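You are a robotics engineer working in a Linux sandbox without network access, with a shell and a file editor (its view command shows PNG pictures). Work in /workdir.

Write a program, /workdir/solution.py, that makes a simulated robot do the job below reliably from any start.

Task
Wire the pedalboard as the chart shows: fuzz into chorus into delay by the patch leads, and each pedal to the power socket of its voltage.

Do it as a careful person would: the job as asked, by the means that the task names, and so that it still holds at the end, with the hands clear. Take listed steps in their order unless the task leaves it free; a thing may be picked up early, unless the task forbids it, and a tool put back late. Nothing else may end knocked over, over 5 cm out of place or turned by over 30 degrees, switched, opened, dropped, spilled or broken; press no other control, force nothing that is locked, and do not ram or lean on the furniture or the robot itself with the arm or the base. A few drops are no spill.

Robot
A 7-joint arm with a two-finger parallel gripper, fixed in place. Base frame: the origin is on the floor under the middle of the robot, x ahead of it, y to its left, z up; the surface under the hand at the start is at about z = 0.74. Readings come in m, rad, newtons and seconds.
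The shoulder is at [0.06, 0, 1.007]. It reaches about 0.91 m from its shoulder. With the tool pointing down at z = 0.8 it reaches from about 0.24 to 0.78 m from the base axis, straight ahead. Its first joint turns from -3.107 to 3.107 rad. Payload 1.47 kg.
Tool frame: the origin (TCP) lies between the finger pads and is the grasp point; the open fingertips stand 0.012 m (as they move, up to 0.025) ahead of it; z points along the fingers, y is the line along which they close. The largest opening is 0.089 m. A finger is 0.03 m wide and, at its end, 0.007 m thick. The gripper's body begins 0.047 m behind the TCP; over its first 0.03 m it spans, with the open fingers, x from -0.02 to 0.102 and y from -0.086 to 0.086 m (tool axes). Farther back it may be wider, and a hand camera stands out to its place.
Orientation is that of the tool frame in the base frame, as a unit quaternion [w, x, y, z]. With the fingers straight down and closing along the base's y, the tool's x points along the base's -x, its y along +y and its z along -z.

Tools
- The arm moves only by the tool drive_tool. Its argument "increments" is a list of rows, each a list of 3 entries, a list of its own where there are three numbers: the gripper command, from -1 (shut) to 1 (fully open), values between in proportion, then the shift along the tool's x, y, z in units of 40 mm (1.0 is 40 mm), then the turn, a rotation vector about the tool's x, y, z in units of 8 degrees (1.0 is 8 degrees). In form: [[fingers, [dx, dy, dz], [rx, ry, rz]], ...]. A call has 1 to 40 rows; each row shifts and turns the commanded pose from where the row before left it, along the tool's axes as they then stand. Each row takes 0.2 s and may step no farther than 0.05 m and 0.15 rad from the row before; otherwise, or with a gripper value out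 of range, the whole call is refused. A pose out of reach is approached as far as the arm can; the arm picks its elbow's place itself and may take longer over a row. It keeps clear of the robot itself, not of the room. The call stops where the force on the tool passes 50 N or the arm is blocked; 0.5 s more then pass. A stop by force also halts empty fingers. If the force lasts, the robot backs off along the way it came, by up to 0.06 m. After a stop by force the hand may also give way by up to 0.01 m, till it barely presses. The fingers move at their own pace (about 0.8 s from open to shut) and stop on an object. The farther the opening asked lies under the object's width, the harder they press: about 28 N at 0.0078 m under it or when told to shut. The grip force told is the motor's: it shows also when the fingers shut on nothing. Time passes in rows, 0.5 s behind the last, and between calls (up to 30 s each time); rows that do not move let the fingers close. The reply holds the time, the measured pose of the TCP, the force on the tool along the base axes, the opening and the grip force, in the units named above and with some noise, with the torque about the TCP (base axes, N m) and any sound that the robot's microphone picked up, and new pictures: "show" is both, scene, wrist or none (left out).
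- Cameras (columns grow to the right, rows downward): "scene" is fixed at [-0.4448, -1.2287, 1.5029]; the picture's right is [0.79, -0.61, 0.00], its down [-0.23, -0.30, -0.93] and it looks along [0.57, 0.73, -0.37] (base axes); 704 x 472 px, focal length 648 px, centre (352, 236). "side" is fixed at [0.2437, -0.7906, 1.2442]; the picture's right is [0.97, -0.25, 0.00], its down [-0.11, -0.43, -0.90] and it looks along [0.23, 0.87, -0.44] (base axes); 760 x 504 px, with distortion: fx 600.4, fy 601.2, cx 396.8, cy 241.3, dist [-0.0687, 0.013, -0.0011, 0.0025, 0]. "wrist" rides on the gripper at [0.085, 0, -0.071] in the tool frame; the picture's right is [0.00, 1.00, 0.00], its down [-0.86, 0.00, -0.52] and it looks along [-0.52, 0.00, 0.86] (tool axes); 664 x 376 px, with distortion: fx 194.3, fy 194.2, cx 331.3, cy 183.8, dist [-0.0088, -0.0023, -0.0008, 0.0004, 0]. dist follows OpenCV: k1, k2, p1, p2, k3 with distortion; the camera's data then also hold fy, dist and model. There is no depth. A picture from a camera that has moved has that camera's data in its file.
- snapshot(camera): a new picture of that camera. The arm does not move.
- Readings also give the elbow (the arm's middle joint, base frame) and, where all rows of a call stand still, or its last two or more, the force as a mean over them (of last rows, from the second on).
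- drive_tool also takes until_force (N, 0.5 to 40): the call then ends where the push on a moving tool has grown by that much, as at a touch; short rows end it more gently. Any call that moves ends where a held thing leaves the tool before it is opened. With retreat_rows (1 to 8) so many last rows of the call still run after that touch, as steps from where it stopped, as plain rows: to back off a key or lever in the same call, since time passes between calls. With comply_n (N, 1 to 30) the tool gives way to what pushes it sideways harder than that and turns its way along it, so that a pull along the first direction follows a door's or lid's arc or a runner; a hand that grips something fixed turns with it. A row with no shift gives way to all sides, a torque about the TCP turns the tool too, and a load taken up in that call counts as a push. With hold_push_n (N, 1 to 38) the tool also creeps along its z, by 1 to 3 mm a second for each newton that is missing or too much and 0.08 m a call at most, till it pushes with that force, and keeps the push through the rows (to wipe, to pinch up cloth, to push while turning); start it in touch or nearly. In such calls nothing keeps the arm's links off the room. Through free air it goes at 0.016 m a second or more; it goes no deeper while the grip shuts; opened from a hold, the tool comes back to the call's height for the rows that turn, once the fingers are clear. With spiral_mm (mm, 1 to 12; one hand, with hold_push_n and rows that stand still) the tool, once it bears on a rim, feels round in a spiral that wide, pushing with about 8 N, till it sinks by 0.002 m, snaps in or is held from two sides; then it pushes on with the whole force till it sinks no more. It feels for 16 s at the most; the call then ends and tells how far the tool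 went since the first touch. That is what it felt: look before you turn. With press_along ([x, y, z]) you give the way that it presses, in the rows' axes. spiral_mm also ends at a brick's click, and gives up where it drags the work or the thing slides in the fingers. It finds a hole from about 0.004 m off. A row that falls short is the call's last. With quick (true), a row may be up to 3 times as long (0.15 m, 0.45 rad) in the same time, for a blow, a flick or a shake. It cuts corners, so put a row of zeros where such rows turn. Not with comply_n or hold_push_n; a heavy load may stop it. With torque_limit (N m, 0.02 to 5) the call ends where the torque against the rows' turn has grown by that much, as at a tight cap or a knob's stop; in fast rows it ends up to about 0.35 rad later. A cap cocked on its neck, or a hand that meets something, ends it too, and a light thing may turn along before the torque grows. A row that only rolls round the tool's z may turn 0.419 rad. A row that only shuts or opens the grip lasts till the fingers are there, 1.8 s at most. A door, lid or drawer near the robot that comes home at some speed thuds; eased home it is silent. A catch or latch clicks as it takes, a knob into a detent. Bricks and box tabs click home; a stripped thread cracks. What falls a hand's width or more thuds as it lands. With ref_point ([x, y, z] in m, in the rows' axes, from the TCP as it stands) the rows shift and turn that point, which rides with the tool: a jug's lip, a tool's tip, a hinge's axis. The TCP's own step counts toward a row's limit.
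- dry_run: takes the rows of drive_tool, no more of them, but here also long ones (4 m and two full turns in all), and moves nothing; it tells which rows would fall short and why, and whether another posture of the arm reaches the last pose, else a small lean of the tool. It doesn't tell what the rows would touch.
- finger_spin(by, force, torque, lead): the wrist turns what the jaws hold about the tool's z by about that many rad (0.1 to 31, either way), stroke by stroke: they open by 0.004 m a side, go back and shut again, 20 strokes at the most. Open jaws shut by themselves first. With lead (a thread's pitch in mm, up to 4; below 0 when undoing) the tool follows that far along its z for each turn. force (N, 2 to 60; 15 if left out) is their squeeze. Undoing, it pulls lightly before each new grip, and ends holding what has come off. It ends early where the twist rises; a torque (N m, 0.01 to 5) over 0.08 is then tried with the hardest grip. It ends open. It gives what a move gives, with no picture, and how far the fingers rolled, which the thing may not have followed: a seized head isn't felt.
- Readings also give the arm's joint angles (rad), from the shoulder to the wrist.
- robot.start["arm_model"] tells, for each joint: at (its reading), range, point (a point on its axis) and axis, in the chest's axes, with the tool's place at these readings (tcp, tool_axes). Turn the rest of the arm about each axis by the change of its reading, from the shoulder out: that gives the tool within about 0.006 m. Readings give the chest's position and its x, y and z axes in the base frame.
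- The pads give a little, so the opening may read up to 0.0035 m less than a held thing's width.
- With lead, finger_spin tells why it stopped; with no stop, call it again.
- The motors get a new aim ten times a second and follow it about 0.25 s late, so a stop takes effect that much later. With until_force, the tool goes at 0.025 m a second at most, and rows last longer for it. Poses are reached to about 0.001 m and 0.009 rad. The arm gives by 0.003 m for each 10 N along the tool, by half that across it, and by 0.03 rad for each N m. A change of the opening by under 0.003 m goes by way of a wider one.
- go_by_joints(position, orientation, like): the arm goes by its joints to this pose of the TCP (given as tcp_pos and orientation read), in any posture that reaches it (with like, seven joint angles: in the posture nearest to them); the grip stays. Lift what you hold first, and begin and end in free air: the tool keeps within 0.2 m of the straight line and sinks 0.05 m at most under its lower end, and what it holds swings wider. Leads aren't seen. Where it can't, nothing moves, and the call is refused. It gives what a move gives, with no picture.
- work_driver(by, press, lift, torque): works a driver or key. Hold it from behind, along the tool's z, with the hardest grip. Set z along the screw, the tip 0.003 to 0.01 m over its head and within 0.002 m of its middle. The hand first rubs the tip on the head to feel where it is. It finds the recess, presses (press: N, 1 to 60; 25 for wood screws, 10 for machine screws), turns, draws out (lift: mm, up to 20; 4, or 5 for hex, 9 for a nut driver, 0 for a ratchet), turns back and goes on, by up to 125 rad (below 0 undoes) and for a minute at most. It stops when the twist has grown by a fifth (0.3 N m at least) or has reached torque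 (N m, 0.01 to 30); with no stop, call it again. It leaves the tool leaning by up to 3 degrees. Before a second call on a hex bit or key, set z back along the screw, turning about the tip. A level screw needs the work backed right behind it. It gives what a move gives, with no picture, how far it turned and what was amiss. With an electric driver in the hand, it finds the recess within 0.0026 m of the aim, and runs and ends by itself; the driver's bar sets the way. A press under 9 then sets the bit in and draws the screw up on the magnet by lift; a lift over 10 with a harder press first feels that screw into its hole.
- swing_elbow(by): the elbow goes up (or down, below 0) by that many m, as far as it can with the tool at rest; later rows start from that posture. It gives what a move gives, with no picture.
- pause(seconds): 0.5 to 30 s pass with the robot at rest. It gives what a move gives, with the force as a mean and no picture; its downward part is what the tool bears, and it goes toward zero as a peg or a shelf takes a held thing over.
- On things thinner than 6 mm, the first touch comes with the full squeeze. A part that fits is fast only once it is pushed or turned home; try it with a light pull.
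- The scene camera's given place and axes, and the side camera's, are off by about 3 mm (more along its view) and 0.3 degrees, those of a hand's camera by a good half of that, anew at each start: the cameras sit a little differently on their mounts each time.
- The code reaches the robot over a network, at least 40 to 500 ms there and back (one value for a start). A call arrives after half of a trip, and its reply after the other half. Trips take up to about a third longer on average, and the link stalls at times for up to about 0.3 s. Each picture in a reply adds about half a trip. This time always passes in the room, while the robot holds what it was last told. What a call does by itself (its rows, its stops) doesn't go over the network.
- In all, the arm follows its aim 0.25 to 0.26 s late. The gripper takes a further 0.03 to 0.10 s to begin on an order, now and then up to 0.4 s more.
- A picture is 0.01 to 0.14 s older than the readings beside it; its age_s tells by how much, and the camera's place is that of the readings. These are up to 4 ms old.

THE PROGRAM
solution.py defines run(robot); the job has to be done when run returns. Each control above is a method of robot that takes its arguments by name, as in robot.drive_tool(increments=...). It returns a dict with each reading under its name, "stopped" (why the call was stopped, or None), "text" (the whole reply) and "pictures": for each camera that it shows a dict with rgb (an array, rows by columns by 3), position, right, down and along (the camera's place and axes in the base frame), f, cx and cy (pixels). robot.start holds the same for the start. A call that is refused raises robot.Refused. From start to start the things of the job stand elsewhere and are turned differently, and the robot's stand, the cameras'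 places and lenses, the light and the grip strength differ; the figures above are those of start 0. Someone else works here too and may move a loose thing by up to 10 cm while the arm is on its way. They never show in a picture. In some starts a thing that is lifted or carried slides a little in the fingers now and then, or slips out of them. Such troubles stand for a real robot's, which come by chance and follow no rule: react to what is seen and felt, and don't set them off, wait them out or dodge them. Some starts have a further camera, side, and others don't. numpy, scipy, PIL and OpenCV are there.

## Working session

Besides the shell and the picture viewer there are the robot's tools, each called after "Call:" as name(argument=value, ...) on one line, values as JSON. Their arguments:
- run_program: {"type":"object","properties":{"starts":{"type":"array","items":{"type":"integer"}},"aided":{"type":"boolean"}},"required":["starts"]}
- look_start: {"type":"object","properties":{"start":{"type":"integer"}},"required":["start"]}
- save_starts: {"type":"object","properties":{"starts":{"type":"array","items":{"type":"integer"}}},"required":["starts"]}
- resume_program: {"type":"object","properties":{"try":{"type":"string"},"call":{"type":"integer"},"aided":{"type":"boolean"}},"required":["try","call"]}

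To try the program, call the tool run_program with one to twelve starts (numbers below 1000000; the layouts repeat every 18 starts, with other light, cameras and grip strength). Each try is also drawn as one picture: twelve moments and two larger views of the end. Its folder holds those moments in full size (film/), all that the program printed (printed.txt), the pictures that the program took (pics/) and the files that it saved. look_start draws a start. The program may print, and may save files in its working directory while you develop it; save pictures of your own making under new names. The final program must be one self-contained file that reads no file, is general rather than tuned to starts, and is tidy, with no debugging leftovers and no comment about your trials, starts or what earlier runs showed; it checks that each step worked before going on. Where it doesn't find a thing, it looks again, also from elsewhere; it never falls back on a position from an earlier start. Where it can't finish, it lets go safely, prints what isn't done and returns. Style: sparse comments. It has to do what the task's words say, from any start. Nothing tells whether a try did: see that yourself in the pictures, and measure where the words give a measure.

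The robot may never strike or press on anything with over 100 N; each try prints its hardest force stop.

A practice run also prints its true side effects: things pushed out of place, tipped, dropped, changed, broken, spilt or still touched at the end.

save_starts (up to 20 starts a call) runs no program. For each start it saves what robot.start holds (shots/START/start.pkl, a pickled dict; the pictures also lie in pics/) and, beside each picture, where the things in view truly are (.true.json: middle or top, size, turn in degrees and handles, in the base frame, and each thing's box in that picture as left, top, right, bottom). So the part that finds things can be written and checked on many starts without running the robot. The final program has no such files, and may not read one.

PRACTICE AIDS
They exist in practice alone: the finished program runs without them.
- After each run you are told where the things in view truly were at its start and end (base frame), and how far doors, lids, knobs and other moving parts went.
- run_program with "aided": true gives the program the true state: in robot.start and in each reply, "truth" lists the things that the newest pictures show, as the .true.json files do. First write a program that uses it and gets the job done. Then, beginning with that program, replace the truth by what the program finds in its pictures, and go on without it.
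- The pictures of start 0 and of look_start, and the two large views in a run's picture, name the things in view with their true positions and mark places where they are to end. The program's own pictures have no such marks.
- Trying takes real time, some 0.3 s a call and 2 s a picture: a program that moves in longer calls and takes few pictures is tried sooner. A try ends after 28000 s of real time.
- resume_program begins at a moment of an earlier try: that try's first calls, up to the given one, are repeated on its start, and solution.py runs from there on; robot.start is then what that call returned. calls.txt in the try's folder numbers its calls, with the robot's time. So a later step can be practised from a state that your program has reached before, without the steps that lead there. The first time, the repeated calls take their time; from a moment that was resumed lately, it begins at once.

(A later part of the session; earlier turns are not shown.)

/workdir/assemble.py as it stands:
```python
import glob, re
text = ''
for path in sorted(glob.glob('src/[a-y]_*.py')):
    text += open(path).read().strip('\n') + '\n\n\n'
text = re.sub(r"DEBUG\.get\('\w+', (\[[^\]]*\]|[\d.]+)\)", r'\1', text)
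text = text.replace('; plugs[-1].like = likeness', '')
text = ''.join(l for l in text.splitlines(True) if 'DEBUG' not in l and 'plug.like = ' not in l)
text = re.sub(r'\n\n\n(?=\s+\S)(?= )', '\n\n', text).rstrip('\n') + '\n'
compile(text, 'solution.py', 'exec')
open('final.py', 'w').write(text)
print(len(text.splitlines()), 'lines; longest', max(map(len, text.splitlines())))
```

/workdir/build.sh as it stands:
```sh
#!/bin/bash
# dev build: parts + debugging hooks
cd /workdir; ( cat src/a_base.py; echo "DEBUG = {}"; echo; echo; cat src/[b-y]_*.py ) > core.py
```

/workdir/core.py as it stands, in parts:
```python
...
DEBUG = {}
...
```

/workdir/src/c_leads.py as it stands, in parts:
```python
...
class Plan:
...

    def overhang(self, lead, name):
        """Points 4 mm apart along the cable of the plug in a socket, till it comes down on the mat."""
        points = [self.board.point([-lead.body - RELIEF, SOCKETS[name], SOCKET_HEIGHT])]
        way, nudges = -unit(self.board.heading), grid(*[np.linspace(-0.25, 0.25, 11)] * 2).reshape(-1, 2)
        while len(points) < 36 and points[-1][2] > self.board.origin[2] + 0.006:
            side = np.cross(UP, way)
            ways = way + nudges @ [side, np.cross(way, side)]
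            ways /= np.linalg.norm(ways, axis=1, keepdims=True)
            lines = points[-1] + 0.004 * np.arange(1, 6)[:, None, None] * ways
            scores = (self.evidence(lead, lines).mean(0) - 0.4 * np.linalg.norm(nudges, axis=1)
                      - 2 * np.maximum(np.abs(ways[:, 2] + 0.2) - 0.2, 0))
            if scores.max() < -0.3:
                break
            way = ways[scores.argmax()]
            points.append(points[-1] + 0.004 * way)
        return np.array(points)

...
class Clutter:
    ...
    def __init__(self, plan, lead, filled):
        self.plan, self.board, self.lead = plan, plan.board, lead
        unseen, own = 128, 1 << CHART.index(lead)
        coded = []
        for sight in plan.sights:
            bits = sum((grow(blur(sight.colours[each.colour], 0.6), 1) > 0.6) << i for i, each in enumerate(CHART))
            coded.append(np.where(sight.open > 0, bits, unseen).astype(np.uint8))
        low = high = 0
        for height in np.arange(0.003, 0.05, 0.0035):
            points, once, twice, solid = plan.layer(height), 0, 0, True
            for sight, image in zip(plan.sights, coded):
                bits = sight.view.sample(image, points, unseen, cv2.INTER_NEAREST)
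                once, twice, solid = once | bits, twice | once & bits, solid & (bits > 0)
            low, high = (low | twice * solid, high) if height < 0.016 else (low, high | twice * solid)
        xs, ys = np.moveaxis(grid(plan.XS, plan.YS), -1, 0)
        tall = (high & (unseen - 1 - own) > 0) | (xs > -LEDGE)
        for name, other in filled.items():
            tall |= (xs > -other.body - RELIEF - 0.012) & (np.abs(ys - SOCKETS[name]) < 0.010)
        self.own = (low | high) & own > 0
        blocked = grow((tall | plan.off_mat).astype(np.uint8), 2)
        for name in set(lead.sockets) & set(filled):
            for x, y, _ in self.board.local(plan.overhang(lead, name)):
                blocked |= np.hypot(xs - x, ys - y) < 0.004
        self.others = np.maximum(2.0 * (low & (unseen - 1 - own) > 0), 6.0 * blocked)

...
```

Call:
run_program(starts=[108,36,45,117,112,118], aided=true)

```text
start 108: the program ran to its end; ended at 1027 s after 371 calls; force stops 0; side effects: none; picture: runs/021_start108/film.png
truly, at the start (base frame, m): yellow patch lead middle [0.376, 0.001, 0.743]; yellow patch plug middle [0.479, 0.079, 0.747], turned -64.0 degrees; yellow patch plug middle [0.501, 0.032, 0.747], turned -64.0 degrees; red patch lead middle [0.328, -0.113, 0.743]; red patch plug middle [0.457, -0.109, 0.747], turned -100.0 degrees; red patch plug middle [0.448, -0.161, 0.747], turned -100.0 degrees; black power lead middle [0.4, 0.16, 0.742]; black power plug middle [0.502, 0.214, 0.746], turned -75.0 degrees; black power plug middle [0.515, 0.164, 0.746], turned -75.0 degrees; white power lead middle [0.426, -0.101, 0.743]; white power plug middle [0.53, -0.05, 0.746], turned -81.0 degrees; white power plug middle [0.538, -0.102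, 0.746], turned -81.0 degrees; blue power lead middle [0.399, -0.224, 0.742]; blue power plug middle [0.505, -0.269, 0.746], turned -126.0 degrees; blue power plug middle [0.474, -0.311, 0.746], turned -126.0 degrees; pickup ring middle [0.422, 0.487, 0.746], turned -87.0 degrees
truly, at the end (base frame, m): yellow patch lead middle [0.46, 0.043, 0.759]; yellow patch plug middle [0.574, 0.145, 0.778], turned -90.0 degrees; yellow patch plug middle [0.573, -0.06, 0.778], turned -91.0 degrees; red patch lead middle [0.449, -0.155, 0.76]; red patch plug middle [0.573, -0.13, 0.778], turned -90.0 degrees; red patch plug middle [0.572, -0.19, 0.778], turned -90.0 degrees; black power lead middle [0.458, 0.133, 0.76]; black power plug middle [0.567, 0.18, 0.778], turned -90.0 degrees; black power plug middle [0.567, 0.083, 0.778], turned -90.0 degrees; white power lead middle [0.457, -0.049, 0.758]; white power plug middle [0.565, 0.003, 0.778], turned -90.0 degrees; white power plug middle [0.565, -0.095, 0.778], turned -91.0 degrees; blue power lead middle [0.479, -0.09, 0.765]; blue power plug middle [0.566, 0.043, 0.778], turned -90.0 degrees; blue power plug middle [0.564, -0.225, 0.778], turned -90.0 degrees; string nut middle [0.627, 0.455, 0.753], turned 0.0 degrees

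start 36: the program ran to its end; ended at 1065 s after 361 calls; force stops 0; side effects: none; picture: runs/021_start36/film.png
truly, at the start (base frame, m): yellow patch lead middle [0.376, 0.001, 0.743]; yellow patch plug middle [0.479, 0.079, 0.747], turned -65.0 degrees; yellow patch plug middle [0.501, 0.032, 0.747], turned -65.0 degrees; red patch lead middle [0.328, -0.113, 0.743]; red patch plug middle [0.457, -0.11, 0.747], turned -100.0 degrees; red patch plug middle [0.447, -0.161, 0.747], turned -100.0 degrees; black power lead middle [0.4, 0.16, 0.742]; black power plug middle [0.502, 0.214, 0.746], turned -75.0 degrees; black power plug middle [0.515, 0.164, 0.746], turned -75.0 degrees; white power lead middle [0.426, -0.101, 0.743]; white power plug middle [0.53, -0.051, 0.746], turned -81.0 degrees; white power plug middle [0.538, -0.102, 0.746], turned -81.0 degrees; blue power lead middle [0.399, -0.224, 0.742]; blue power plug middle [0.505, -0.269, 0.746], turned -126.0 degrees; blue power plug middle [0.474, -0.311, 0.746], turned -126.0 degrees; fuse middle [0.357, -0.469, 0.759], turned 90.0 degrees
truly, at the end (base frame, m): yellow patch lead middle [0.46, 0.043, 0.759]; yellow patch plug middle [0.574, 0.145, 0.778], turned -90.0 degrees; yellow patch plug middle [0.573, -0.06, 0.778], turned -91.0 degrees; red patch lead middle [0.451, -0.142, 0.759]; red patch plug middle [0.572, -0.13, 0.778], turned -90.0 degrees; red patch plug middle [0.572, -0.19, 0.778], turned -91.0 degrees; black power lead middle [0.457, 0.128, 0.76]; black power plug middle [0.567, 0.18, 0.778], turned -90.0 degrees; black power plug middle [0.565, 0.083, 0.778], turned -90.0 degrees; white power lead middle [0.458, -0.054, 0.76]; white power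 plug middle [0.566, 0.003, 0.778], turned -90.0 degrees; white power plug middle [0.565, -0.095, 0.778], turned -90.0 degrees; blue power lead middle [0.478, -0.091, 0.768]; blue power plug middle [0.565, 0.043, 0.778], turned -90.0 degrees; blue power plug middle [0.564, -0.225, 0.778], turned -91.0 degrees; string nut middle [0.627, 0.455, 0.753], turned 0.0 degrees

start 45: the program ran to its end; ended at 924 s after 325 calls; force stops 0; side effects: none; picture: runs/021_start45/film.png
truly, at the start (base frame, m): yellow patch lead middle [0.214, 0.295, 0.743]; yellow patch plug middle [0.301, 0.39, 0.747], turned -56.0 degrees; yellow patch plug middle [0.332, 0.348, 0.747], turned -51.0 degrees; red patch lead middle [0.313, 0.22, 0.743]; red patch plug middle [0.418, 0.294, 0.747], turned -66.0 degrees; red patch plug middle [0.439, 0.246, 0.747], turned -66.0 degrees; black power lead middle [0.206, 0.441, 0.742]; black power plug middle [0.223, 0.556, 0.746], turned -21.0 degrees; black power plug middle [0.271, 0.537, 0.746], turned -21.0 degrees; white power lead middle [0.294, 0.366, 0.742]; white power plug middle [0.351, 0.467, 0.746], turned -43.0 degrees; white power plug middle [0.389, 0.432, 0.746], turned -42.0 degrees; blue power lead middle [0.499, 0.124, 0.742]; blue power plug middle [0.541, 0.231, 0.746], turned -34.0 degrees; blue power plug middle [0.584, 0.202, 0.746], turned -34.0 degrees; pickup ring middle [-0.046, 0.713, 0.746], turned -42.0 degrees
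truly, at the end (base frame, m): yellow patch lead middle [0.312, 0.41, 0.76]; yellow patch plug middle [0.315, 0.567, 0.778], turned -45.0 degrees; yellow patch plug middle [0.459, 0.422, 0.778], turned -45.0 degrees; red patch lead middle [0.441, 0.265, 0.759]; red patch plug middle [0.509, 0.373, 0.778], turned -45.0 degrees; red patch plug middle [0.551, 0.33, 0.778], turned -45.0 degrees; black power lead middle [0.239, 0.477, 0.76]; black power plug middle [0.284, 0.587, 0.778], turned -45.0 degrees; black power plug middle [0.353, 0.518, 0.778], turned -45.0 degrees; white power lead middle [0.354, 0.371, 0.76]; white power plug middle [0.41, 0.462, 0.778], turned -45.0 degrees; white power plug middle [0.479, 0.392, 0.778], turned -46.0 degrees; blue power lead middle [0.414, 0.334, 0.768]; blue power plug middle [0.382, 0.49, 0.778], turned -45.0 degrees; blue power plug middle [0.571, 0.3, 0.779], turned -46.0 degrees; tall valve middle [0.725, 0.133, 0.791], turned -20.0 degrees

start 117: the program ran to its end; ended at 1175 s after 381 calls; force stops 0; side effects: none; picture: runs/021_start117/film.png
truly, at the start (base frame, m): yellow patch lead middle [0.214, 0.295, 0.743]; yellow patch plug middle [0.301, 0.39, 0.747], turned -56.0 degrees; yellow patch plug middle [0.332, 0.348, 0.747], turned -51.0 degrees; red patch lead middle [0.313, 0.22, 0.743]; red patch plug middle [0.418, 0.294, 0.747], turned -66.0 degrees; red patch plug middle [0.439, 0.246, 0.747], turned -66.0 degrees; black power lead middle [0.206, 0.441, 0.742]; black power plug middle [0.223, 0.556, 0.746], turned -21.0 degrees; black power plug middle [0.271, 0.537, 0.746], turned -21.0 degrees; white power lead middle [0.294, 0.366, 0.742]; white power plug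 middle [0.351, 0.467, 0.746], turned -43.0 degrees; white power plug middle [0.389, 0.432, 0.746], turned -42.0 degrees; blue power lead middle [0.499, 0.124, 0.742]; blue power plug middle [0.541, 0.231, 0.746], turned -34.0 degrees; blue power plug middle [0.584, 0.202, 0.746], turned -34.0 degrees
truly, at the end (base frame, m): yellow patch lead middle [0.314, 0.411, 0.761]; yellow patch plug middle [0.317, 0.567, 0.778], turned -44.0 degrees; yellow patch plug middle [0.464, 0.424, 0.778], turned -44.0 degrees; red patch lead middle [0.448, 0.266, 0.759]; red patch plug middle [0.514, 0.375, 0.778], turned -44.0 degrees; red patch plug middle [0.557, 0.333, 0.778], turned -44.0 degrees; black power lead middle [0.248, 0.471, 0.761]; black power plug middle [0.287, 0.586, 0.778], turned -44.0 degrees; black power plug middle [0.356, 0.518, 0.778], turned -44.0 degrees; white power lead middle [0.358, 0.373, 0.76]; white power plug middle [0.413, 0.462, 0.778], turned -44.0 degrees; white power plug middle [0.483, 0.394, 0.778], turned -46.0 degrees; blue power lead middle [0.419, 0.336, 0.768]; blue power plug middle [0.385, 0.49, 0.778], turned -44.0 degrees; blue power plug middle [0.576, 0.303, 0.779], turned -46.0 degrees; string nut middle [0.122, 0.836, 0.753], turned 45.0 degrees

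start 112: the program ran to its end; ended at 1091 s after 362 calls; force stops 0; side effects: none; picture: runs/021_start112/film.png
truly, at the start (base frame, m): yellow patch lead middle [0.205, 0.375, 0.743]; yellow patch plug middle [0.256, 0.493, 0.747], turned -35.0 degrees; yellow patch plug middle [0.298, 0.463, 0.747], turned -35.0 degrees; red patch lead middle [0.247, 0.305, 0.743]; red patch plug middle [0.329, 0.404, 0.747], turned -52.0 degrees; red patch plug middle [0.361, 0.363, 0.747], turned -52.0 degrees; black power lead middle [0.156, 0.503, 0.742]; black power plug middle [0.223, 0.598, 0.746], turned -48.0 degrees; black power plug middle [0.257, 0.559, 0.746], turned -48.0 degrees; white power lead middle [0.314, 0.413, 0.743]; white power plug middle [0.377, 0.512, 0.746], turned -53.0 degrees; white power plug middle [0.408, 0.47, 0.746], turned -53.0 degrees; blue power lead middle [0.393, 0.334, 0.742]; blue power plug middle [0.484, 0.407, 0.746], turned -68.0 degrees; blue power plug middle [0.503, 0.359, 0.746], turned -68.0 degrees; pedalboard middle [0.512, 0.534, 0.781], turned -45.0 degrees
truly, at the end (base frame, m): yellow patch lead middle [0.336, 0.444, 0.76]; yellow patch plug middle [0.338, 0.6, 0.778], turned -44.0 degrees; yellow patch plug middle [0.484, 0.457, 0.778], turned -44.0 degrees; red patch lead middle [0.467, 0.302, 0.758]; red patch plug middle [0.534, 0.408, 0.778], turned -45.0 degrees; red patch plug middle [0.577, 0.366, 0.778], turned -45.0 degrees; black power lead middle [0.267, 0.505, 0.761]; black power plug middle [0.308, 0.619, 0.778], turned -44.0 degrees; black power plug middle [0.376, 0.551, 0.778], turned -44.0 degrees; white power lead middle [0.376, 0.413, 0.757]; white power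 plug middle [0.434, 0.496, 0.778], turned -45.0 degrees; white power plug middle [0.503, 0.426, 0.778], turned -46.0 degrees; blue power lead middle [0.441, 0.367, 0.768]; blue power plug middle [0.406, 0.524, 0.778], turned -44.0 degrees; blue power plug middle [0.597, 0.336, 0.778], turned -44.0 degrees; pedalboard middle [0.512, 0.535, 0.781], turned -45.0 degrees

start 118: the program ran to its end; ended at 962 s after 339 calls; force stops 0; side effects: none; picture: runs/021_start118/film.png
truly, at the start (base frame, m): yellow patch lead middle [0.276, 0.37, 0.744]; yellow patch plug middle [0.367, 0.463, 0.747], turned -56.0 degrees; yellow patch plug middle [0.394, 0.417, 0.747], turned -54.0 degrees; red patch lead middle [0.491, 0.25, 0.743]; red patch plug middle [0.532, 0.372, 0.747], turned -31.0 degrees; red patch plug middle [0.577, 0.345, 0.747], turned -31.0 degrees; black power lead middle [0.209, 0.491, 0.742]; black power plug middle [0.29, 0.573, 0.746], turned -58.0 degrees; black power plug middle [0.318, 0.529, 0.746], turned -58.0 degrees; white power lead middle [0.385, 0.397, 0.742]; white power plug middle [0.482, 0.459, 0.746], turned -71.0 degrees; white power plug middle [0.5, 0.41, 0.746], turned -70.0 degrees; blue power lead middle [0.539, 0.147, 0.742]; blue power plug middle [0.602, 0.243, 0.746], turned -46.0 degrees; blue power plug middle [0.638, 0.206, 0.746], turned -46.0 degrees; pickup ring middle [0.06, 0.749, 0.746], turned -42.0 degrees
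truly, at the end (base frame, m): yellow patch lead middle [0.449, 0.397, 0.762]; yellow patch plug middle [0.454, 0.557, 0.778], turned -47.0 degrees; yellow patch plug middle [0.593, 0.407, 0.778], turned -47.0 degrees; red patch lead middle [0.571, 0.249, 0.759]; red patch plug middle [0.641, 0.356, 0.778], turned -47.0 degrees; red patch plug middle [0.682, 0.312, 0.778], turned -47.0 degrees; black power lead middle [0.379, 0.465, 0.761]; black power plug middle [0.424, 0.577, 0.778], turned -47.0 degrees; black power plug middle [0.49, 0.507, 0.778], turned -47.0 degrees; white power lead middle [0.487, 0.356, 0.761]; white power plug middle [0.545, 0.448, 0.778], turned -47.0 degrees; white power plug middle [0.612, 0.377, 0.778], turned -47.0 degrees; blue power lead middle [0.544, 0.321, 0.769]; blue power plug middle [0.518, 0.477, 0.778], turned -46.0 degrees; blue power plug middle [0.7, 0.281, 0.778], turned -47.0 degrees; rectifier valve middle [0.784, 0.121, 0.786], turned -39.0 degrees
```

```bash
cd /workdir; for s in 108 36 45 117 112 118; do echo "== $s"; grep -v "sweep\|seat True open [0-9. ]*z [-0-9.]* | p([-0-9,]*)\( [ps]([-0-9,]*)\(@-0.0[2-5]\)\?\)\?$\|survey" runs/021_start$s/notes.txt | awk '/^ *[0-9]+ (yellow|red|white|black|blue) /{c=$2; if($3=="HIDDEN")print; next} /-> [a-z]/{printf "%s %s->%s%s(%s) ", $1,c,$3,$4,$9; next} /-> SHIFT/{printf "%s %s SHIFT%s%s@%s(%s) ",$1,c,$4,$5,$7,$8; next} /laid/{printf "=>%s%s ", $7,$8; next} {print ""; print}' | cut -c1-900; done
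```

```text
== 108
52 yellow->chorusIN(0.00) 107 yellow->fuzzOUT(0.07) 167 red SHIFT[-170,-79]@54(0.49) =>[-170,-19] 204 red->delayIN(0.00) 261 red SHIFT[-154,-53]@54(0.50) =>[-144,-153] 311 red SHIFT[-205,-192]@134(0.73) =>[-165,-272] 373 red->chorusOUT(0.33) 444 white SHIFT[-90,-59]@48(0.50) =>[-200,-39] 486 white->power12V(0.06) 543 white SHIFT[-200,-75]@164(0.97) =>[-220,-15] 598 white SHIFT[-198,-54]@124(0.71) =>[-208,26] 646 white SHIFT[-181,-62]@56(0.56) =>[-161,-2] 684 white->chorus12V(0.16) 741 black->fuzz9V(0.00) 792 black SHIFT[-109,169]@68(0.69) =>[-219,169] 831 black->power9V(0.00) 888 blue->power18V(0.00) 950 blue->delay18V(0.06) 
 1020 inspect [] 0/0.86 0/0.88 -1/0.86 -1/0.88 0/0.85 -1/0.80 -2/0.66 -2/0.71 1/0.87 3/0.91
== 36
58 yellow->fuzzOUT(0.00) 116 yellow->chorusIN(0.00) 172 red SHIFT[-170,-79]@54(0.49) =>[-210,-69] 207 red->delayIN(0.06) 269 red SHIFT[-185,-62]@54(0.49) =>[-165,-162] 310 red SHIFT[-212,-241]@166(0.82) =>[-262,-191] 360 red SHIFT[-243,-215]@130(0.71) =>[-203,-315] 414 red SHIFT[-218,-294]@62(0.53) =>[-248,-204] 454 red SHIFT[-274,-172]@20(0.00) =>[-234,-112] 493 red->chorusOUT(SKEW) 570 white->power12V(0.15) 628 white SHIFT[-114,-115]@68(0.55) 
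  664   CAUGHT [-192,-114,100][5,-1,-1]
=>[-194,-115] 672 white->chorus12V(0.00) 739 black->fuzz9V(0.00) 789 black SHIFT[-150,166]@108(0.67) =>[-190,256] 832 black SHIFT[-138,218]@60(0.52) =>[-208,148] 872 black->power9V(0.09) 
  892   IN-HAND off [-2.0, 0.3, 0.2] axis [-0.01, -0.0]
927 blue->power18V(0.00) 992 blue->delay18V(0.03) 
 1057 inspect [] 0/0.87 -1/0.86 0/0.87 0/0.88 -1/0.83 -1/0.82 -2/0.70 0/0.77 2/0.89 2/0.88
== 45
51 yellow SHIFT[-212,65]@78(0.68) =>[-202,155] 90 yellow SHIFT[-186,148]@62(0.59) =>[-196,248] 129 yellow->fuzzOUT(0.53) 187 yellow->chorusIN(0.45) 249 red->delayIN(0.01) 305 red->chorusOUT(0.14) 376 white->chorus12V(0.04) 434 white SHIFT[-166,80]@172(1.88) 
  452   carry stopped row 7: the force on the tool changed by [-168, 73, 34]
=>[-216,-20] 476 white SHIFT[-78,134]@72(1.68) =>[-118,54] 516 white->power12V(0.00) 565 black SHIFT[-112,210]@52(0.50) =>[-172,190] 601 black->fuzz9V(0.03) 653 black SHIFT[-91,180]@48(0.52) =>[-191,160] 692 black->power9V(0.00) 746 blue->power18V(0.00) 821 blue->delay18V(0.00) 
  847   IN-HAND off [-0.2, -0.3, 1.4] axis [-0.03, 0.14]

  873   seat True open 11.5 z 1.2 | p(0,-0,0) s(5,-0,1)@-0.02 p(6,-0,0) p(9,-0,1)@0.07

  916 inspect [] 0/0.88 -1/0.85 -1/0.86 -1/0.88 -1/0.74 -1/0.79 0/0.75 -2/0.73 1/0.86 2/0.89
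== 117
58 yellow SHIFT[-212,65]@78(0.66) =>[-232,165] 106 yellow->fuzzOUT(0.00) 
  130   IN-HAND off [0.2, -0.2, 0.5] axis [-0.01, 0.05]

  147   seat False open 14.2 z 1.2 | p(2,0,1) s(11,1,1) p(18,1,0)

  211   PRESS fuzz OUT filled True snap True
221 yellow->chorusIN(0.10) 287 red->delayIN(0.03) 352 red->chorusOUT(0.18) 430 white->chorus12V(0.00) 493 white->power12V(0.45) 
  507   carry stopped row 4: the force on the tool changed by [-29, 81, 38]

  510   carry stopped row 7: the force on the tool changed by [-31, 80, 62]
=>[-60,81] 535 white SHIFT[-56,82]@48(0.49) =>[-116,82] 579 white->power12V(0.00) 636 black->fuzz9V(0.00) 694 black SHIFT[-146,164]@104(0.65) =>[-196,264] 746 black SHIFT[-159,244]@68(0.55) =>[-219,264] 789 black SHIFT[-173,243]@52(0.50) =>[-183,143] 832 black SHIFT[-173,146]@48(0.49) =>[-233,106] 876 black SHIFT[-214,116]@48(0.49) =>[-174,216] 924 black->power9V(0.00) 987 blue->power18V(0.00) 1080 blue->delay18V(0.00) 
 1108   IN-HAND off [0.7, -1.2, 1.3] axis [-0.04, 0.16]

 1140   seat True open 11.8 z 1.3 | p(2,0,1) s(6,1,1)@-0.09 p(17,-1,1)

 1166   follow True (2, 4) [-0.0, -1.4] 0.0

 1166 inspect [] -2/0.82 -4/0.75 -4/0.69 -4/0.73 -4/0.65 -3/0.76 -2/0.70 -3/0.68 -2/0.73 -4/0.68
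== 112
56 yellow->fuzzOUT(0.00) 116 yellow->chorusIN(0.57) 
  140   IN-HAND off [-6.2, 0.4, -0.0] axis [0.0, -0.0]
177 red SHIFT[-261,-3]@110(0.65) =>[-261,-73] 226 red SHIFT[-259,-61]@110(0.75) =>[-269,-151] 269 red->delayIN(0.06) 337 red SHIFT[-241,-95]@178(0.87) =>[-251,-195] 400 red SHIFT[-221,-140]@70(0.54) =>[-181,-240] 465 red SHIFT[-192,-186]@54(0.49) =>[-152,-266] 530 red->chorusOUT(SKEW) 621 white->power12V(0.00) 684 white->chorus12V(0.16) 
  705   IN-HAND off [-5.4, 0.3, 0.5] axis [0.0, 0.0]
741 black->power9V(0.00) 801 black->fuzz9V(0.02) 862 blue SHIFT[-101,-70]@68(0.55) =>[-191,-70] 910 blue->power18V(0.00) 968 blue SHIFT[-118,-74]@84(0.59) =>[-208,-14] 1011 blue->delay18V(0.41) 
 1083 inspect [] -1/0.84 -1/0.85 -1/0.86 -1/0.88 -1/0.79 1/0.74 1/0.79 -1/0.70 0/0.85 2/0.89
== 118
53 yellow->fuzzOUT(0.00) 108 yellow SHIFT[-213,171]@174(0.85) =>[-183,261] 162 yellow SHIFT[-151,165]@74(0.55) =>[-171,225] 212 yellow SHIFT[-119,149]@54(0.49) =>[-199,199] 252 yellow SHIFT[-162,170]@54(0.50) =>[-142,210] 294 yellow->chorusIN(0.16) 349 red->delayIN(0.00) 412 red SHIFT[-116,-49]@58(0.50) =>[-126,-119] 451 red->chorusOUT(0.00) 506 white->chorus12V(0.00) 568 white->power12V(0.06) 632 black->power9V(0.00) 687 black->fuzz9V(0.00) 
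  713   IN-HAND off [-2.2, -0.3, 0.6] axis [-0.01, -0.0]
749 blue->delay18V(0.00) 810 blue SHIFT[-187,-204]@124(0.72) =>[-217,-274] 852 blue SHIFT[-175,-212]@48(0.50) =>[-165,-272] 893 blue->power18V(0.43) 
  954 inspect [] 0/0.88 -1/0.84 0/0.83 -1/0.82 1/0.73 0/0.81 0/0.71 0/0.68 4/0.85 1/0.83
```

```bash
cd /workdir && sed -i 's/def overhang(self/def hanging_cable(self/; s/plan\.overhang(/plan.hanging_cable(/' src/c_leads.py && ./build.sh && python3 assemble.py && cp final.py solution.py && grep -c "DEBUG" solution.py; cp -r src src_v4
```

```text
1216 lines; longest 124
0
```

Call:
run_program(starts=[120,121,122,123,124,125,126,127,128,129,130,131], aided=false)

```text
start 120: the program ran to its end; ended at 877 s after 324 calls; force stops 0; side effects: none; picture: runs/022_start120/film.png
truly, at the start (base frame, m): yellow patch lead middle [0.23, 0.404, 0.743]; yellow patch plug middle [0.267, 0.527, 0.747], turned -28.0 degrees; yellow patch plug middle [0.312, 0.503, 0.747], turned -28.0 degrees; red patch lead middle [0.346, 0.266, 0.744]; red patch plug middle [0.427, 0.366, 0.747], turned -51.0 degrees; red patch plug middle [0.46, 0.326, 0.747], turned -51.0 degrees; black power lead middle [0.11, 0.57, 0.742]; black power plug middle [0.177, 0.665, 0.746], turned -48.0 degrees; black power plug middle [0.211, 0.627, 0.746], turned -48.0 degrees; white power lead middle [0.307, 0.341, 0.742]; white power plug middle [0.373, 0.436, 0.746], turned -47.0 degrees; white power plug middle [0.408, 0.398, 0.746], turned -47.0 degrees; blue power lead middle [0.45, 0.269, 0.742]; blue power plug middle [0.557, 0.311, 0.746], turned -81.0 degrees; blue power plug middle [0.566, 0.26, 0.746], turned -81.0 degrees; pedalboard middle [0.483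, 0.562, 0.781], turned -46.0 degrees
truly, at the end (base frame, m): yellow patch lead middle [0.301, 0.479, 0.759]; yellow patch plug middle [0.311, 0.631, 0.778], turned -45.0 degrees; yellow patch plug middle [0.454, 0.485, 0.778], turned -46.0 degrees; red patch lead middle [0.424, 0.348, 0.761]; red patch plug middle [0.503, 0.435, 0.778], turned -46.0 degrees; red patch plug middle [0.545, 0.392, 0.778], turned -46.0 degrees; black power lead middle [0.238, 0.536, 0.76]; black power plug middle [0.28, 0.65, 0.778], turned -45.0 degrees; black power plug middle [0.349, 0.581, 0.778], turned -46.0 degrees; white power lead middle [0.36, 0.414, 0.759]; white power plug middle [0.405, 0.525, 0.778], turned -46.0 degrees; white power plug middle [0.474, 0.455, 0.778], turned -46.0 degrees; blue power lead middle [0.425, 0.409, 0.772]; blue power plug middle [0.377, 0.553, 0.778], turned -46.0 degrees; blue power plug middle [0.564, 0.362, 0.778], turned -46.0 degrees; tall valve middle [0.725, 0.204, 0.791], turned -20.0 degrees

start 121: the program ran to its end; ended at 814 s after 295 calls; force stops 0; side effects: none; picture: runs/022_start121/film.png
truly, at the start (base frame, m): yellow patch lead middle [0.358, 0.042, 0.743]; yellow patch plug middle [0.484, 0.067, 0.747], turned -91.0 degrees; yellow patch plug middle [0.483, 0.015, 0.747], turned -91.0 degrees; red patch lead middle [0.372, -0.154, 0.745]; red patch plug middle [0.496, -0.131, 0.747], turned -90.0 degrees; red patch plug middle [0.498, -0.175, 0.747], turned -93.0 degrees; black power lead middle [0.382, 0.151, 0.742]; black power plug middle [0.497, 0.164, 0.746], turned -97.0 degrees; black power plug middle [0.49, 0.112, 0.746], turned -97.0 degrees; white power lead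 middle [0.405, -0.046, 0.742]; white power plug middle [0.518, -0.022, 0.746], turned -91.0 degrees; white power plug middle [0.517, -0.074, 0.746], turned -91.0 degrees; blue power lead middle [0.365, -0.195, 0.742]; blue power plug middle [0.48, -0.237, 0.746], turned -119.0 degrees; blue power plug middle [0.437, -0.271, 0.746], turned -113.0 degrees
truly, at the end (base frame, m): yellow patch lead middle [0.452, -0.01, 0.761]; yellow patch plug middle [0.56, 0.103, 0.778], turned -87.0 degrees; yellow patch plug middle [0.569, -0.101, 0.778], turned -87.0 degrees; red patch lead middle [0.45, -0.2, 0.76]; red patch plug middle [0.572, -0.171, 0.778], turned -88.0 degrees; red patch plug middle [0.575, -0.231, 0.778], turned -88.0 degrees; black power lead middle [0.442, 0.088, 0.76]; black power plug middle [0.551, 0.138, 0.778], turned -87.0 degrees; black power plug middle [0.554, 0.041, 0.778], turned -87.0 degrees; white power lead middle [0.456, -0.069, 0.76]; white power plug middle [0.559, -0.039, 0.778], turned -88.0 degrees; white power plug middle [0.563, -0.136, 0.778], turned -88.0 degrees; blue power lead middle [0.477, -0.135, 0.769]; blue power plug middle [0.557, 0.001, 0.778], turned -87.0 degrees; blue power plug middle [0.569, -0.266, 0.778], turned -88.0 degrees; tall valve middle [0.557, -0.469, 0.791], turned -65.0 degrees

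start 122: the program ran to its end; ended at 3422 s after 1353 calls; force stops 0; side effects: none; picture: runs/022_start122/film.png
truly, at the start (base frame, m): yellow patch lead middle [0.168, 0.422, 0.743]; yellow patch plug middle [0.258, 0.513, 0.747], turned -57.0 degrees; yellow patch plug middle [0.287, 0.47, 0.747], turned -57.0 degrees; red patch lead middle [0.402, 0.293, 0.743]; red patch plug middle [0.454, 0.41, 0.747], turned -36.0 degrees; red patch plug middle [0.496, 0.38, 0.747], turned -36.0 degrees; black power lead middle [0.154, 0.548, 0.742]; black power plug middle [0.238, 0.628, 0.746], turned -59.0 degrees; black power plug middle [0.264, 0.584, 0.746], turned -59.0 degrees; white power lead middle [0.333, 0.366, 0.742]; white power plug middle [0.371, 0.476, 0.746], turned -32.0 degrees; white power plug middle [0.415, 0.448, 0.746], turned -32.0 degrees; blue power lead middle [0.508, 0.218, 0.742]; blue power plug middle [0.575, 0.312, 0.746], turned -48.0 degrees; blue power plug middle [0.609, 0.274, 0.746], turned -48.0 degrees; fuse middle [0.584, 0.062, 0.759], turned 135.0 degrees
truly, at the end (base frame, m): yellow patch lead middle [0.325, 0.461, 0.76]; yellow patch plug middle [0.33, 0.614, 0.778], turned -44.0 degrees; yellow patch plug middle [0.477, 0.471, 0.778], turned -44.0 degrees; red patch lead middle [0.462, 0.314, 0.757]; red patch plug middle [0.527, 0.422, 0.778], turned -44.0 degrees; red patch plug middle [0.57, 0.381, 0.778], turned -44.0 degrees; black power lead middle [0.259, 0.519, 0.76]; black power plug middle [0.3, 0.633, 0.778], turned -44.0 degrees; black power plug middle [0.369, 0.565, 0.778], turned -44.0 degrees; white power lead middle [0.386, 0.397, 0.758]; white power plug middle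 [0.427, 0.51, 0.778], turned -44.0 degrees; white power plug middle [0.497, 0.442, 0.778], turned -44.0 degrees; blue power lead middle [0.433, 0.382, 0.767]; blue power plug middle [0.398, 0.537, 0.778], turned -44.0 degrees; blue power plug middle [0.591, 0.351, 0.778], turned -44.0 degrees; pedalboard middle [0.504, 0.549, 0.781], turned -44.0 degrees
The blue lead: the fingers did not shut on it alone

start 123: the program ran to its end; ended at 983 s after 310 calls; force stops 0; side effects: none; picture: runs/022_start123/film.png
truly, at the start (base frame, m): yellow patch lead middle [0.245, 0.333, 0.743]; yellow patch plug middle [0.255, 0.461, 0.747], turned -16.0 degrees; yellow patch plug middle [0.305, 0.446, 0.747], turned -16.0 degrees; red patch lead middle [0.354, 0.191, 0.743]; red patch plug middle [0.399, 0.312, 0.747], turned -32.0 degrees; red patch plug middle [0.443, 0.284, 0.747], turned -32.0 degrees; black power lead middle [0.15, 0.484, 0.742]; black power plug middle [0.21, 0.583, 0.746], turned -44.0 degrees; black power plug middle [0.247, 0.547, 0.746], turned -44.0 degrees; white power lead middle [0.33, 0.307, 0.742]; white power plug middle [0.36, 0.419, 0.746], turned -28.0 degrees; white power plug middle [0.406, 0.395, 0.746], turned -28.0 degrees; blue power lead middle [0.511, 0.092, 0.742]; blue power plug middle [0.497, 0.206, 0.746], turned -6.0 degrees; blue power plug middle [0.549, 0.2, 0.746], turned -6.0 degrees; short valve middle [0.63, 0.037, 0.78], turned -57.0 degrees
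truly, at the end (base frame, m): yellow patch lead middle [0.29, 0.427, 0.76]; yellow patch plug middle [0.303, 0.58, 0.778], turned -47.0 degrees; yellow patch plug middle [0.443, 0.431, 0.778], turned -47.0 degrees; red patch lead middle [0.42, 0.274, 0.76]; red patch plug middle [0.491, 0.38, 0.778], turned -47.0 degrees; red patch plug middle [0.532, 0.336, 0.778], turned -47.0 degrees; black power lead middle [0.226, 0.49, 0.761]; black power plug middle [0.273, 0.6, 0.778], turned -47.0 degrees; black power plug middle [0.339, 0.529, 0.778], turned -46.0 degrees; white power lead middle [0.346, 0.363, 0.757]; white power plug middle [0.394, 0.471, 0.778], turned -47.0 degrees; white power plug middle [0.461, 0.4, 0.778], turned -47.0 degrees; blue power lead middle [0.395, 0.345, 0.764]; blue power plug middle [0.367, 0.501, 0.778], turned -46.0 degrees; blue power plug middle [0.55, 0.305, 0.778], turned -47.0 degrees; string nut middle [0.122, 0.836, 0.753], turned 45.0 degrees

start 124: the program ran to its end; ended at 937 s after 318 calls; force stops 0; side effects: none; picture: runs/022_start124/film.png
truly, at the start (base frame, m): yellow patch lead middle [0.3, 0.46, 0.743]; yellow patch plug middle [0.309, 0.588, 0.747], turned -16.0 degrees; yellow patch plug middle [0.359, 0.574, 0.747], turned -16.0 degrees; red patch lead middle [0.438, 0.297, 0.744]; red patch plug middle [0.476, 0.417, 0.747], turned -29.0 degrees; red patch plug middle [0.523, 0.397, 0.747], turned -31.0 degrees; black power lead middle [0.139, 0.476, 0.742]; black power plug middle [0.196, 0.576, 0.746], turned -42.0 degrees; black power plug middle [0.234, 0.542, 0.746], turned -42.0 degrees; white power lead middle [0.351, 0.382, 0.742]; white power plug middle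 [0.364, 0.497, 0.746], turned -19.0 degrees; white power plug middle [0.413, 0.479, 0.746], turned -19.0 degrees; blue power lead middle [0.489, 0.282, 0.742]; blue power plug middle [0.595, 0.329, 0.746], turned -79.0 degrees; blue power plug middle [0.604, 0.278, 0.746], turned -78.0 degrees; pedalboard middle [0.554, 0.557, 0.781], turned -45.0 degrees
truly, at the end (base frame, m): yellow patch lead middle [0.378, 0.469, 0.76]; yellow patch plug middle [0.382, 0.626, 0.778], turned -45.0 degrees; yellow patch plug middle [0.526, 0.48, 0.778], turned -45.0 degrees; red patch lead middle [0.511, 0.319, 0.761]; red patch plug middle [0.575, 0.43, 0.778], turned -45.0 degrees; red patch plug middle [0.617, 0.387, 0.778], turned -45.0 degrees; black power lead middle [0.31, 0.532, 0.76]; black power plug middle [0.352, 0.646, 0.778], turned -45.0 degrees; black power plug middle [0.42, 0.577, 0.778], turned -45.0 degrees; white power lead middle [0.423, 0.427, 0.758]; white power plug middle [0.477, 0.52, 0.778], turned -46.0 degrees; white power plug middle [0.545, 0.45, 0.778], turned -46.0 degrees; blue power lead middle [0.496, 0.428, 0.777]; blue power plug middle [0.448, 0.548, 0.778], turned -46.0 degrees; blue power plug middle [0.637, 0.358, 0.778], turned -46.0 degrees; tall valve middle [0.761, 0.239, 0.791], turned -20.0 degrees

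start 125: the program ran to its end; ended at 692 s after 245 calls; force stops 0; side effects: none; picture: runs/022_start125/film.png
truly, at the start (base frame, m): yellow patch lead middle [0.293, 0.367, 0.743]; yellow patch plug middle [0.363, 0.475, 0.747], turned -45.0 degrees; yellow patch plug middle [0.4, 0.439, 0.747], turned -45.0 degrees; red patch lead middle [0.49, 0.221, 0.743]; red patch plug middle [0.531, 0.343, 0.747], turned -30.0 degrees; red patch plug middle [0.576, 0.317, 0.747], turned -30.0 degrees; black power lead middle [0.208, 0.519, 0.742]; black power plug middle [0.283, 0.607, 0.746], turned -53.0 degrees; black power plug middle [0.314, 0.565, 0.746], turned -53.0 degrees; white power lead middle [0.419, 0.321, 0.742]; white power plug middle [0.47, 0.425, 0.746], turned -39.0 degrees; white power plug middle [0.511, 0.392, 0.746], turned -39.0 degrees; blue power lead middle [0.615, 0.142, 0.742]; blue power plug middle [0.612, 0.257, 0.746], turned -12.0 degrees; blue power plug middle [0.663, 0.247, 0.746], turned -12.0 degrees; pickup ring middle [0.06, 0.749, 0.746], turned -42.0 degrees
truly, at the end (base frame, m): yellow patch lead middle [0.393, 0.465, 0.759]; yellow patch plug middle [0.405, 0.617, 0.778], turned -47.0 degrees; yellow patch plug middle [0.545, 0.468, 0.778], turned -47.0 degrees; red patch lead middle [0.522, 0.312, 0.759]; red patch plug middle [0.593, 0.417, 0.778], turned -47.0 degrees; red patch plug middle [0.635, 0.373, 0.778], turned -47.0 degrees; black power lead middle [0.331, 0.525, 0.76]; black power plug middle [0.376, 0.638, 0.778], turned -47.0 degrees; black power plug middle [0.442, 0.567, 0.778], turned -47.0 degrees; white power lead middle [0.451, 0.398, 0.76]; white power plug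 middle [0.497, 0.509, 0.778], turned -47.0 degrees; white power plug middle [0.564, 0.437, 0.778], turned -47.0 degrees; blue power lead middle [0.497, 0.381, 0.769]; blue power plug middle [0.47, 0.538, 0.778], turned -46.0 degrees; blue power plug middle [0.652, 0.341, 0.779], turned -48.0 degrees; string nut middle [0.228, 0.871, 0.753], turned 45.0 degrees

start 126: the program ran to its end; ended at 1043 s after 363 calls; force stops 0; side effects: none; picture: runs/022_start126/film.png
truly, at the start (base frame, m): yellow patch lead middle [0.376, 0.001, 0.743]; yellow patch plug middle [0.479, 0.079, 0.747], turned -64.0 degrees; yellow patch plug middle [0.501, 0.032, 0.747], turned -64.0 degrees; red patch lead middle [0.328, -0.113, 0.743]; red patch plug middle [0.457, -0.109, 0.747], turned -100.0 degrees; red patch plug middle [0.448, -0.161, 0.747], turned -100.0 degrees; black power lead middle [0.4, 0.16, 0.742]; black power plug middle [0.502, 0.214, 0.746], turned -75.0 degrees; black power plug middle [0.515, 0.164, 0.746], turned -75.0 degrees; white power lead middle [0.426, -0.101, 0.743]; white power plug middle [0.53, -0.05, 0.746], turned -81.0 degrees; white power plug middle [0.538, -0.102, 0.746], turned -81.0 degrees; blue power lead middle [0.399, -0.224, 0.742]; blue power plug middle [0.505, -0.269, 0.746], turned -126.0 degrees; blue power plug middle [0.474, -0.311, 0.746], turned -126.0 degrees; pedalboard middle [0.648, -0.026, 0.781], turned -90.0 degrees
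truly, at the end (base frame, m): yellow patch lead middle [0.46, 0.042, 0.759]; yellow patch plug middle [0.574, 0.145, 0.778], turned -90.0 degrees; yellow patch plug middle [0.573, -0.06, 0.778], turned -91.0 degrees; red patch lead middle [0.45, -0.144, 0.759]; red patch plug middle [0.572, -0.13, 0.778], turned -90.0 degrees; red patch plug middle [0.572, -0.19, 0.778], turned -90.0 degrees; black power lead middle [0.457, 0.133, 0.76]; black power plug middle [0.567, 0.18, 0.778], turned -90.0 degrees; black power plug middle [0.566, 0.083, 0.778], turned -90.0 degrees; white power lead middle [0.459, -0.061, 0.762]; white power plug middle [0.566, 0.003, 0.778], turned -90.0 degrees; white power plug middle [0.566, -0.095, 0.778], turned -90.0 degrees; blue power lead middle [0.511, -0.089, 0.775]; blue power plug middle [0.566, 0.043, 0.778], turned -91.0 degrees; blue power plug middle [0.565, -0.225, 0.778], turned -91.0 degrees; tall valve middle [0.557, -0.469, 0.791], turned -65.0 degrees

start 127: the program ran to its end; ended at 857 s after 279 calls; force stops 0; side effects: none; picture: runs/022_start127/film.png
truly, at the start (base frame, m): yellow patch lead middle [0.372, 0.173, 0.743]; yellow patch plug middle [0.5, 0.155, 0.747], turned -109.0 degrees; yellow patch plug middle [0.481, 0.107, 0.747], turned -111.0 degrees; red patch lead middle [0.386, -0.085, 0.743]; red patch plug middle [0.514, -0.099, 0.747], turned -108.0 degrees; red patch plug middle [0.498, -0.149, 0.747], turned -108.0 degrees; black power lead middle [0.322, 0.25, 0.742]; black power plug middle [0.439, 0.256, 0.746], turned -99.0 degrees; black power plug middle [0.427, 0.207, 0.746], turned -103.0 degrees; white power lead middle [0.35, 0.003, 0.742];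 white power plug middle [0.459, 0.041, 0.746], turned -84.0 degrees; white power plug middle [0.465, -0.01, 0.746], turned -84.0 degrees; blue power lead middle [0.316, -0.215, 0.742]; blue power plug middle [0.418, -0.16, 0.746], turned -75.0 degrees; blue power plug middle [0.431, -0.211, 0.746], turned -75.0 degrees; pickup ring middle [0.422, 0.537, 0.746], turned -87.0 degrees
truly, at the end (base frame, m): yellow patch lead middle [0.46, 0.093, 0.76]; yellow patch plug middle [0.573, 0.196, 0.778], turned -89.0 degrees; yellow patch plug middle [0.574, -0.009, 0.778], turned -90.0 degrees; red patch lead middle [0.451, -0.111, 0.759]; red patch plug middle [0.575, -0.079, 0.778], turned -90.0 degrees; red patch plug middle [0.575, -0.139, 0.778], turned -90.0 degrees; black power lead middle [0.455, 0.179, 0.76]; black power plug middle [0.565, 0.23, 0.778], turned -89.0 degrees; black power plug middle [0.565, 0.133, 0.778], turned -89.0 degrees; white power lead middle [0.457, 0.0, 0.759]; white power plug middle [0.566, 0.053, 0.778], turned -89.0 degrees; white power plug middle [0.567, -0.044, 0.778], turned -90.0 degrees; blue power lead middle [0.481, -0.039, 0.768]; blue power plug middle [0.566, 0.094, 0.778], turned -89.0 degrees; blue power plug middle [0.568, -0.174, 0.778], turned -90.0 degrees; tall valve middle [0.557, -0.419, 0.791], turned -65.0 degrees

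start 128: the program ran to its end; ended at 826 s after 284 calls; force stops 0; side effects: none; picture: runs/022_start128/film.png
truly, at the start (base frame, m): yellow patch lead middle [0.207, 0.32, 0.744]; yellow patch plug middle [0.306, 0.403, 0.747], turned -62.0 degrees; yellow patch plug middle [0.33, 0.357, 0.747], turned -62.0 degrees; red patch lead middle [0.404, 0.202, 0.743]; red patch plug middle [0.466, 0.315, 0.747], turned -41.0 degrees; red patch plug middle [0.505, 0.281, 0.747], turned -41.0 degrees; black power lead middle [0.187, 0.43, 0.742]; black power plug middle [0.233, 0.536, 0.746], turned -36.0 degrees; black power plug middle [0.274, 0.506, 0.746], turned -36.0 degrees; white power lead middle [0.288, 0.384, 0.742]; white power plug middle [0.387, 0.443, 0.746], turned -72.0 degrees; white power plug middle [0.403, 0.394, 0.746], turned -72.0 degrees; blue power lead middle [0.532, 0.08, 0.742]; blue power plug middle [0.565, 0.19, 0.746], turned -29.0 degrees; blue power plug middle [0.61, 0.165, 0.746], turned -29.0 degrees
truly, at the end (base frame, m): yellow patch lead middle [0.347, 0.371, 0.76]; yellow patch plug middle [0.351, 0.527, 0.778], turned -44.0 degrees; yellow patch plug middle [0.496, 0.383, 0.778], turned -45.0 degrees; red patch lead middle [0.479, 0.225, 0.76]; red patch plug middle [0.546, 0.334, 0.778], turned -45.0 degrees; red patch plug middle [0.589, 0.291, 0.778], turned -45.0 degrees; black power lead middle [0.28, 0.432, 0.76]; black power plug middle [0.321, 0.546, 0.778], turned -45.0 degrees; black power plug middle [0.39, 0.478, 0.778], turned -45.0 degrees; white power lead middle [0.393, 0.33, 0.76]; white power plug middle [0.446, 0.422, 0.778], turned -45.0 degrees; white power plug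 middle [0.516, 0.353, 0.778], turned -45.0 degrees; blue power lead middle [0.452, 0.296, 0.762]; blue power plug middle [0.418, 0.45, 0.778], turned -44.0 degrees; blue power plug middle [0.608, 0.262, 0.777], turned -44.0 degrees; string nut middle [0.157, 0.8, 0.753], turned 45.0 degrees

start 129: the program ran to its end; ended at 835 s after 304 calls; force stops 0; side effects: none; picture: runs/022_start129/film.png
truly, at the start (base frame, m): yellow patch lead middle [0.356, 0.375, 0.743]; yellow patch plug middle [0.397, 0.497, 0.747], turned -30.0 degrees; yellow patch plug middle [0.442, 0.471, 0.747], turned -30.0 degrees; red patch lead middle [0.448, 0.266, 0.743]; red patch plug middle [0.536, 0.36, 0.747], turned -55.0 degrees; red patch plug middle [0.566, 0.318, 0.747], turned -55.0 degrees; black power lead middle [0.236, 0.548, 0.742]; black power plug middle [0.333, 0.61, 0.746], turned -70.0 degrees; black power plug middle [0.351, 0.562, 0.746], turned -70.0 degrees; white power lead middle [0.427, 0.353, 0.742]; white power plug middle [0.494, 0.447, 0.746], turned -48.0 degrees; white power plug middle [0.529, 0.409, 0.746], turned -48.0 degrees; blue power lead middle [0.548, 0.226, 0.742]; blue power plug middle [0.624, 0.313, 0.746], turned -54.0 degrees; blue power plug middle [0.654, 0.271, 0.746], turned -54.0 degrees; short valve middle [0.736, 0.073, 0.78], turned -57.0 degrees
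truly, at the end (base frame, m): yellow patch lead middle [0.39, 0.459, 0.759]; yellow patch plug middle [0.401, 0.611, 0.778], turned -46.0 degrees; yellow patch plug middle [0.543, 0.463, 0.778], turned -46.0 degrees; red patch lead middle [0.523, 0.307, 0.757]; red patch plug middle [0.591, 0.413, 0.778], turned -46.0 degrees; red patch plug middle [0.633, 0.37, 0.778], turned -46.0 degrees; black power lead middle [0.325, 0.522, 0.76]; black power plug middle [0.371, 0.631, 0.778], turned -46.0 degrees; black power plug middle [0.439, 0.561, 0.778], turned -46.0 degrees; white power lead middle [0.445, 0.396, 0.759]; white power plug middle [0.494, 0.504, 0.778], turned -46.0 degrees; white power plug middle [0.561, 0.432, 0.778], turned -46.0 degrees; blue power lead middle [0.496, 0.376, 0.767]; blue power plug middle [0.466, 0.532, 0.778], turned -46.0 degrees; blue power plug middle [0.652, 0.339, 0.778], turned -46.0 degrees; string nut middle [0.228, 0.871, 0.753], turned 45.0 degrees

start 130: the program ran to its end; ended at 1913 s after 642 calls; force stops 0; side effects: none; picture: runs/022_start130/film.png
truly, at the start (base frame, m): yellow patch lead middle [0.205, 0.375, 0.743]; yellow patch plug middle [0.256, 0.493, 0.747], turned -35.0 degrees; yellow patch plug middle [0.298, 0.463, 0.747], turned -35.0 degrees; red patch lead middle [0.247, 0.305, 0.743]; red patch plug middle [0.329, 0.404, 0.747], turned -52.0 degrees; red patch plug middle [0.361, 0.363, 0.747], turned -52.0 degrees; black power lead middle [0.156, 0.503, 0.742]; black power plug middle [0.223, 0.598, 0.746], turned -48.0 degrees; black power plug middle [0.257, 0.559, 0.746], turned -48.0 degrees; white power lead middle [0.314, 0.413, 0.743]; white power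 plug middle [0.377, 0.512, 0.746], turned -53.0 degrees; white power plug middle [0.408, 0.47, 0.746], turned -53.0 degrees; blue power lead middle [0.393, 0.334, 0.742]; blue power plug middle [0.484, 0.407, 0.746], turned -68.0 degrees; blue power plug middle [0.503, 0.359, 0.746], turned -68.0 degrees; fuse middle [0.584, 0.062, 0.759], turned 135.0 degrees
truly, at the end (base frame, m): yellow patch lead middle [0.331, 0.448, 0.76]; yellow patch plug middle [0.338, 0.6, 0.778], turned -44.0 degrees; yellow patch plug middle [0.484, 0.457, 0.778], turned -45.0 degrees; red patch lead middle [0.479, 0.294, 0.758]; red patch plug middle [0.534, 0.408, 0.778], turned -44.0 degrees; red patch plug middle [0.577, 0.366, 0.778], turned -45.0 degrees; black power lead middle [0.268, 0.505, 0.76]; black power plug middle [0.308, 0.62, 0.778], turned -44.0 degrees; black power plug middle [0.377, 0.552, 0.778], turned -45.0 degrees; white power lead middle [0.399, 0.378, 0.759]; white power plug middle [0.434, 0.496, 0.778], turned -45.0 degrees; white power plug middle [0.504, 0.427, 0.778], turned -45.0 degrees; blue power lead middle [0.44, 0.369, 0.767]; blue power plug middle [0.406, 0.524, 0.778], turned -44.0 degrees; blue power plug middle [0.596, 0.335, 0.778], turned -45.0 degrees; tall valve middle [0.725, 0.204, 0.791], turned -20.0 degrees

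start 131: the program ran to its end; ended at 801 s after 281 calls; force stops 0; side effects: none; picture: runs/022_start131/film.png
truly, at the start (base frame, m): yellow patch lead middle [0.144, 0.402, 0.744]; yellow patch plug middle [0.261, 0.46, 0.747], turned -76.0 degrees; yellow patch plug middle [0.27, 0.405, 0.747], turned -74.0 degrees; red patch lead middle [0.35, 0.259, 0.743]; red patch plug middle [0.444, 0.346, 0.747], turned -59.0 degrees; red patch plug middle [0.471, 0.301, 0.747], turned -59.0 degrees; black power lead middle [0.085, 0.49, 0.742]; black power plug middle [0.178, 0.559, 0.746], turned -66.0 degrees; black power plug middle [0.198, 0.511, 0.746], turned -66.0 degrees; white power lead middle [0.243, 0.388, 0.742]; white power plug middle [0.336, 0.451, 0.746], turned -75.0 degrees; white power plug middle [0.361, 0.403, 0.746], turned -68.0 degrees; blue power lead middle [0.426, 0.144, 0.742]; blue power plug middle [0.495, 0.237, 0.746], turned -50.0 degrees; blue power plug middle [0.529, 0.197, 0.746], turned -50.0 degrees; pedalboard middle [0.491, 0.473, 0.781], turned -45.0 degrees
truly, at the end (base frame, m): yellow patch lead middle [0.31, 0.39, 0.76]; yellow patch plug middle [0.319, 0.542, 0.778], turned -45.0 degrees; yellow patch plug middle [0.463, 0.396, 0.778], turned -46.0 degrees; red patch lead middle [0.446, 0.237, 0.759]; red patch plug middle [0.512, 0.346, 0.778], turned -45.0 degrees; red patch plug middle [0.554, 0.304, 0.778], turned -45.0 degrees; black power lead middle [0.246, 0.448, 0.76]; black power plug middle [0.289, 0.562, 0.778], turned -45.0 degrees; black power plug middle [0.357, 0.492, 0.778], turned -45.0 degrees; white power lead middle [0.366, 0.328, 0.758]; white power plug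 middle [0.414, 0.436, 0.778], turned -45.0 degrees; white power plug middle [0.482, 0.366, 0.778], turned -45.0 degrees; blue power lead middle [0.417, 0.308, 0.768]; blue power plug middle [0.386, 0.465, 0.778], turned -45.0 degrees; blue power plug middle [0.573, 0.273, 0.778], turned -46.0 degrees; tall valve middle [0.725, 0.133, 0.791], turned -20.0 degrees
```

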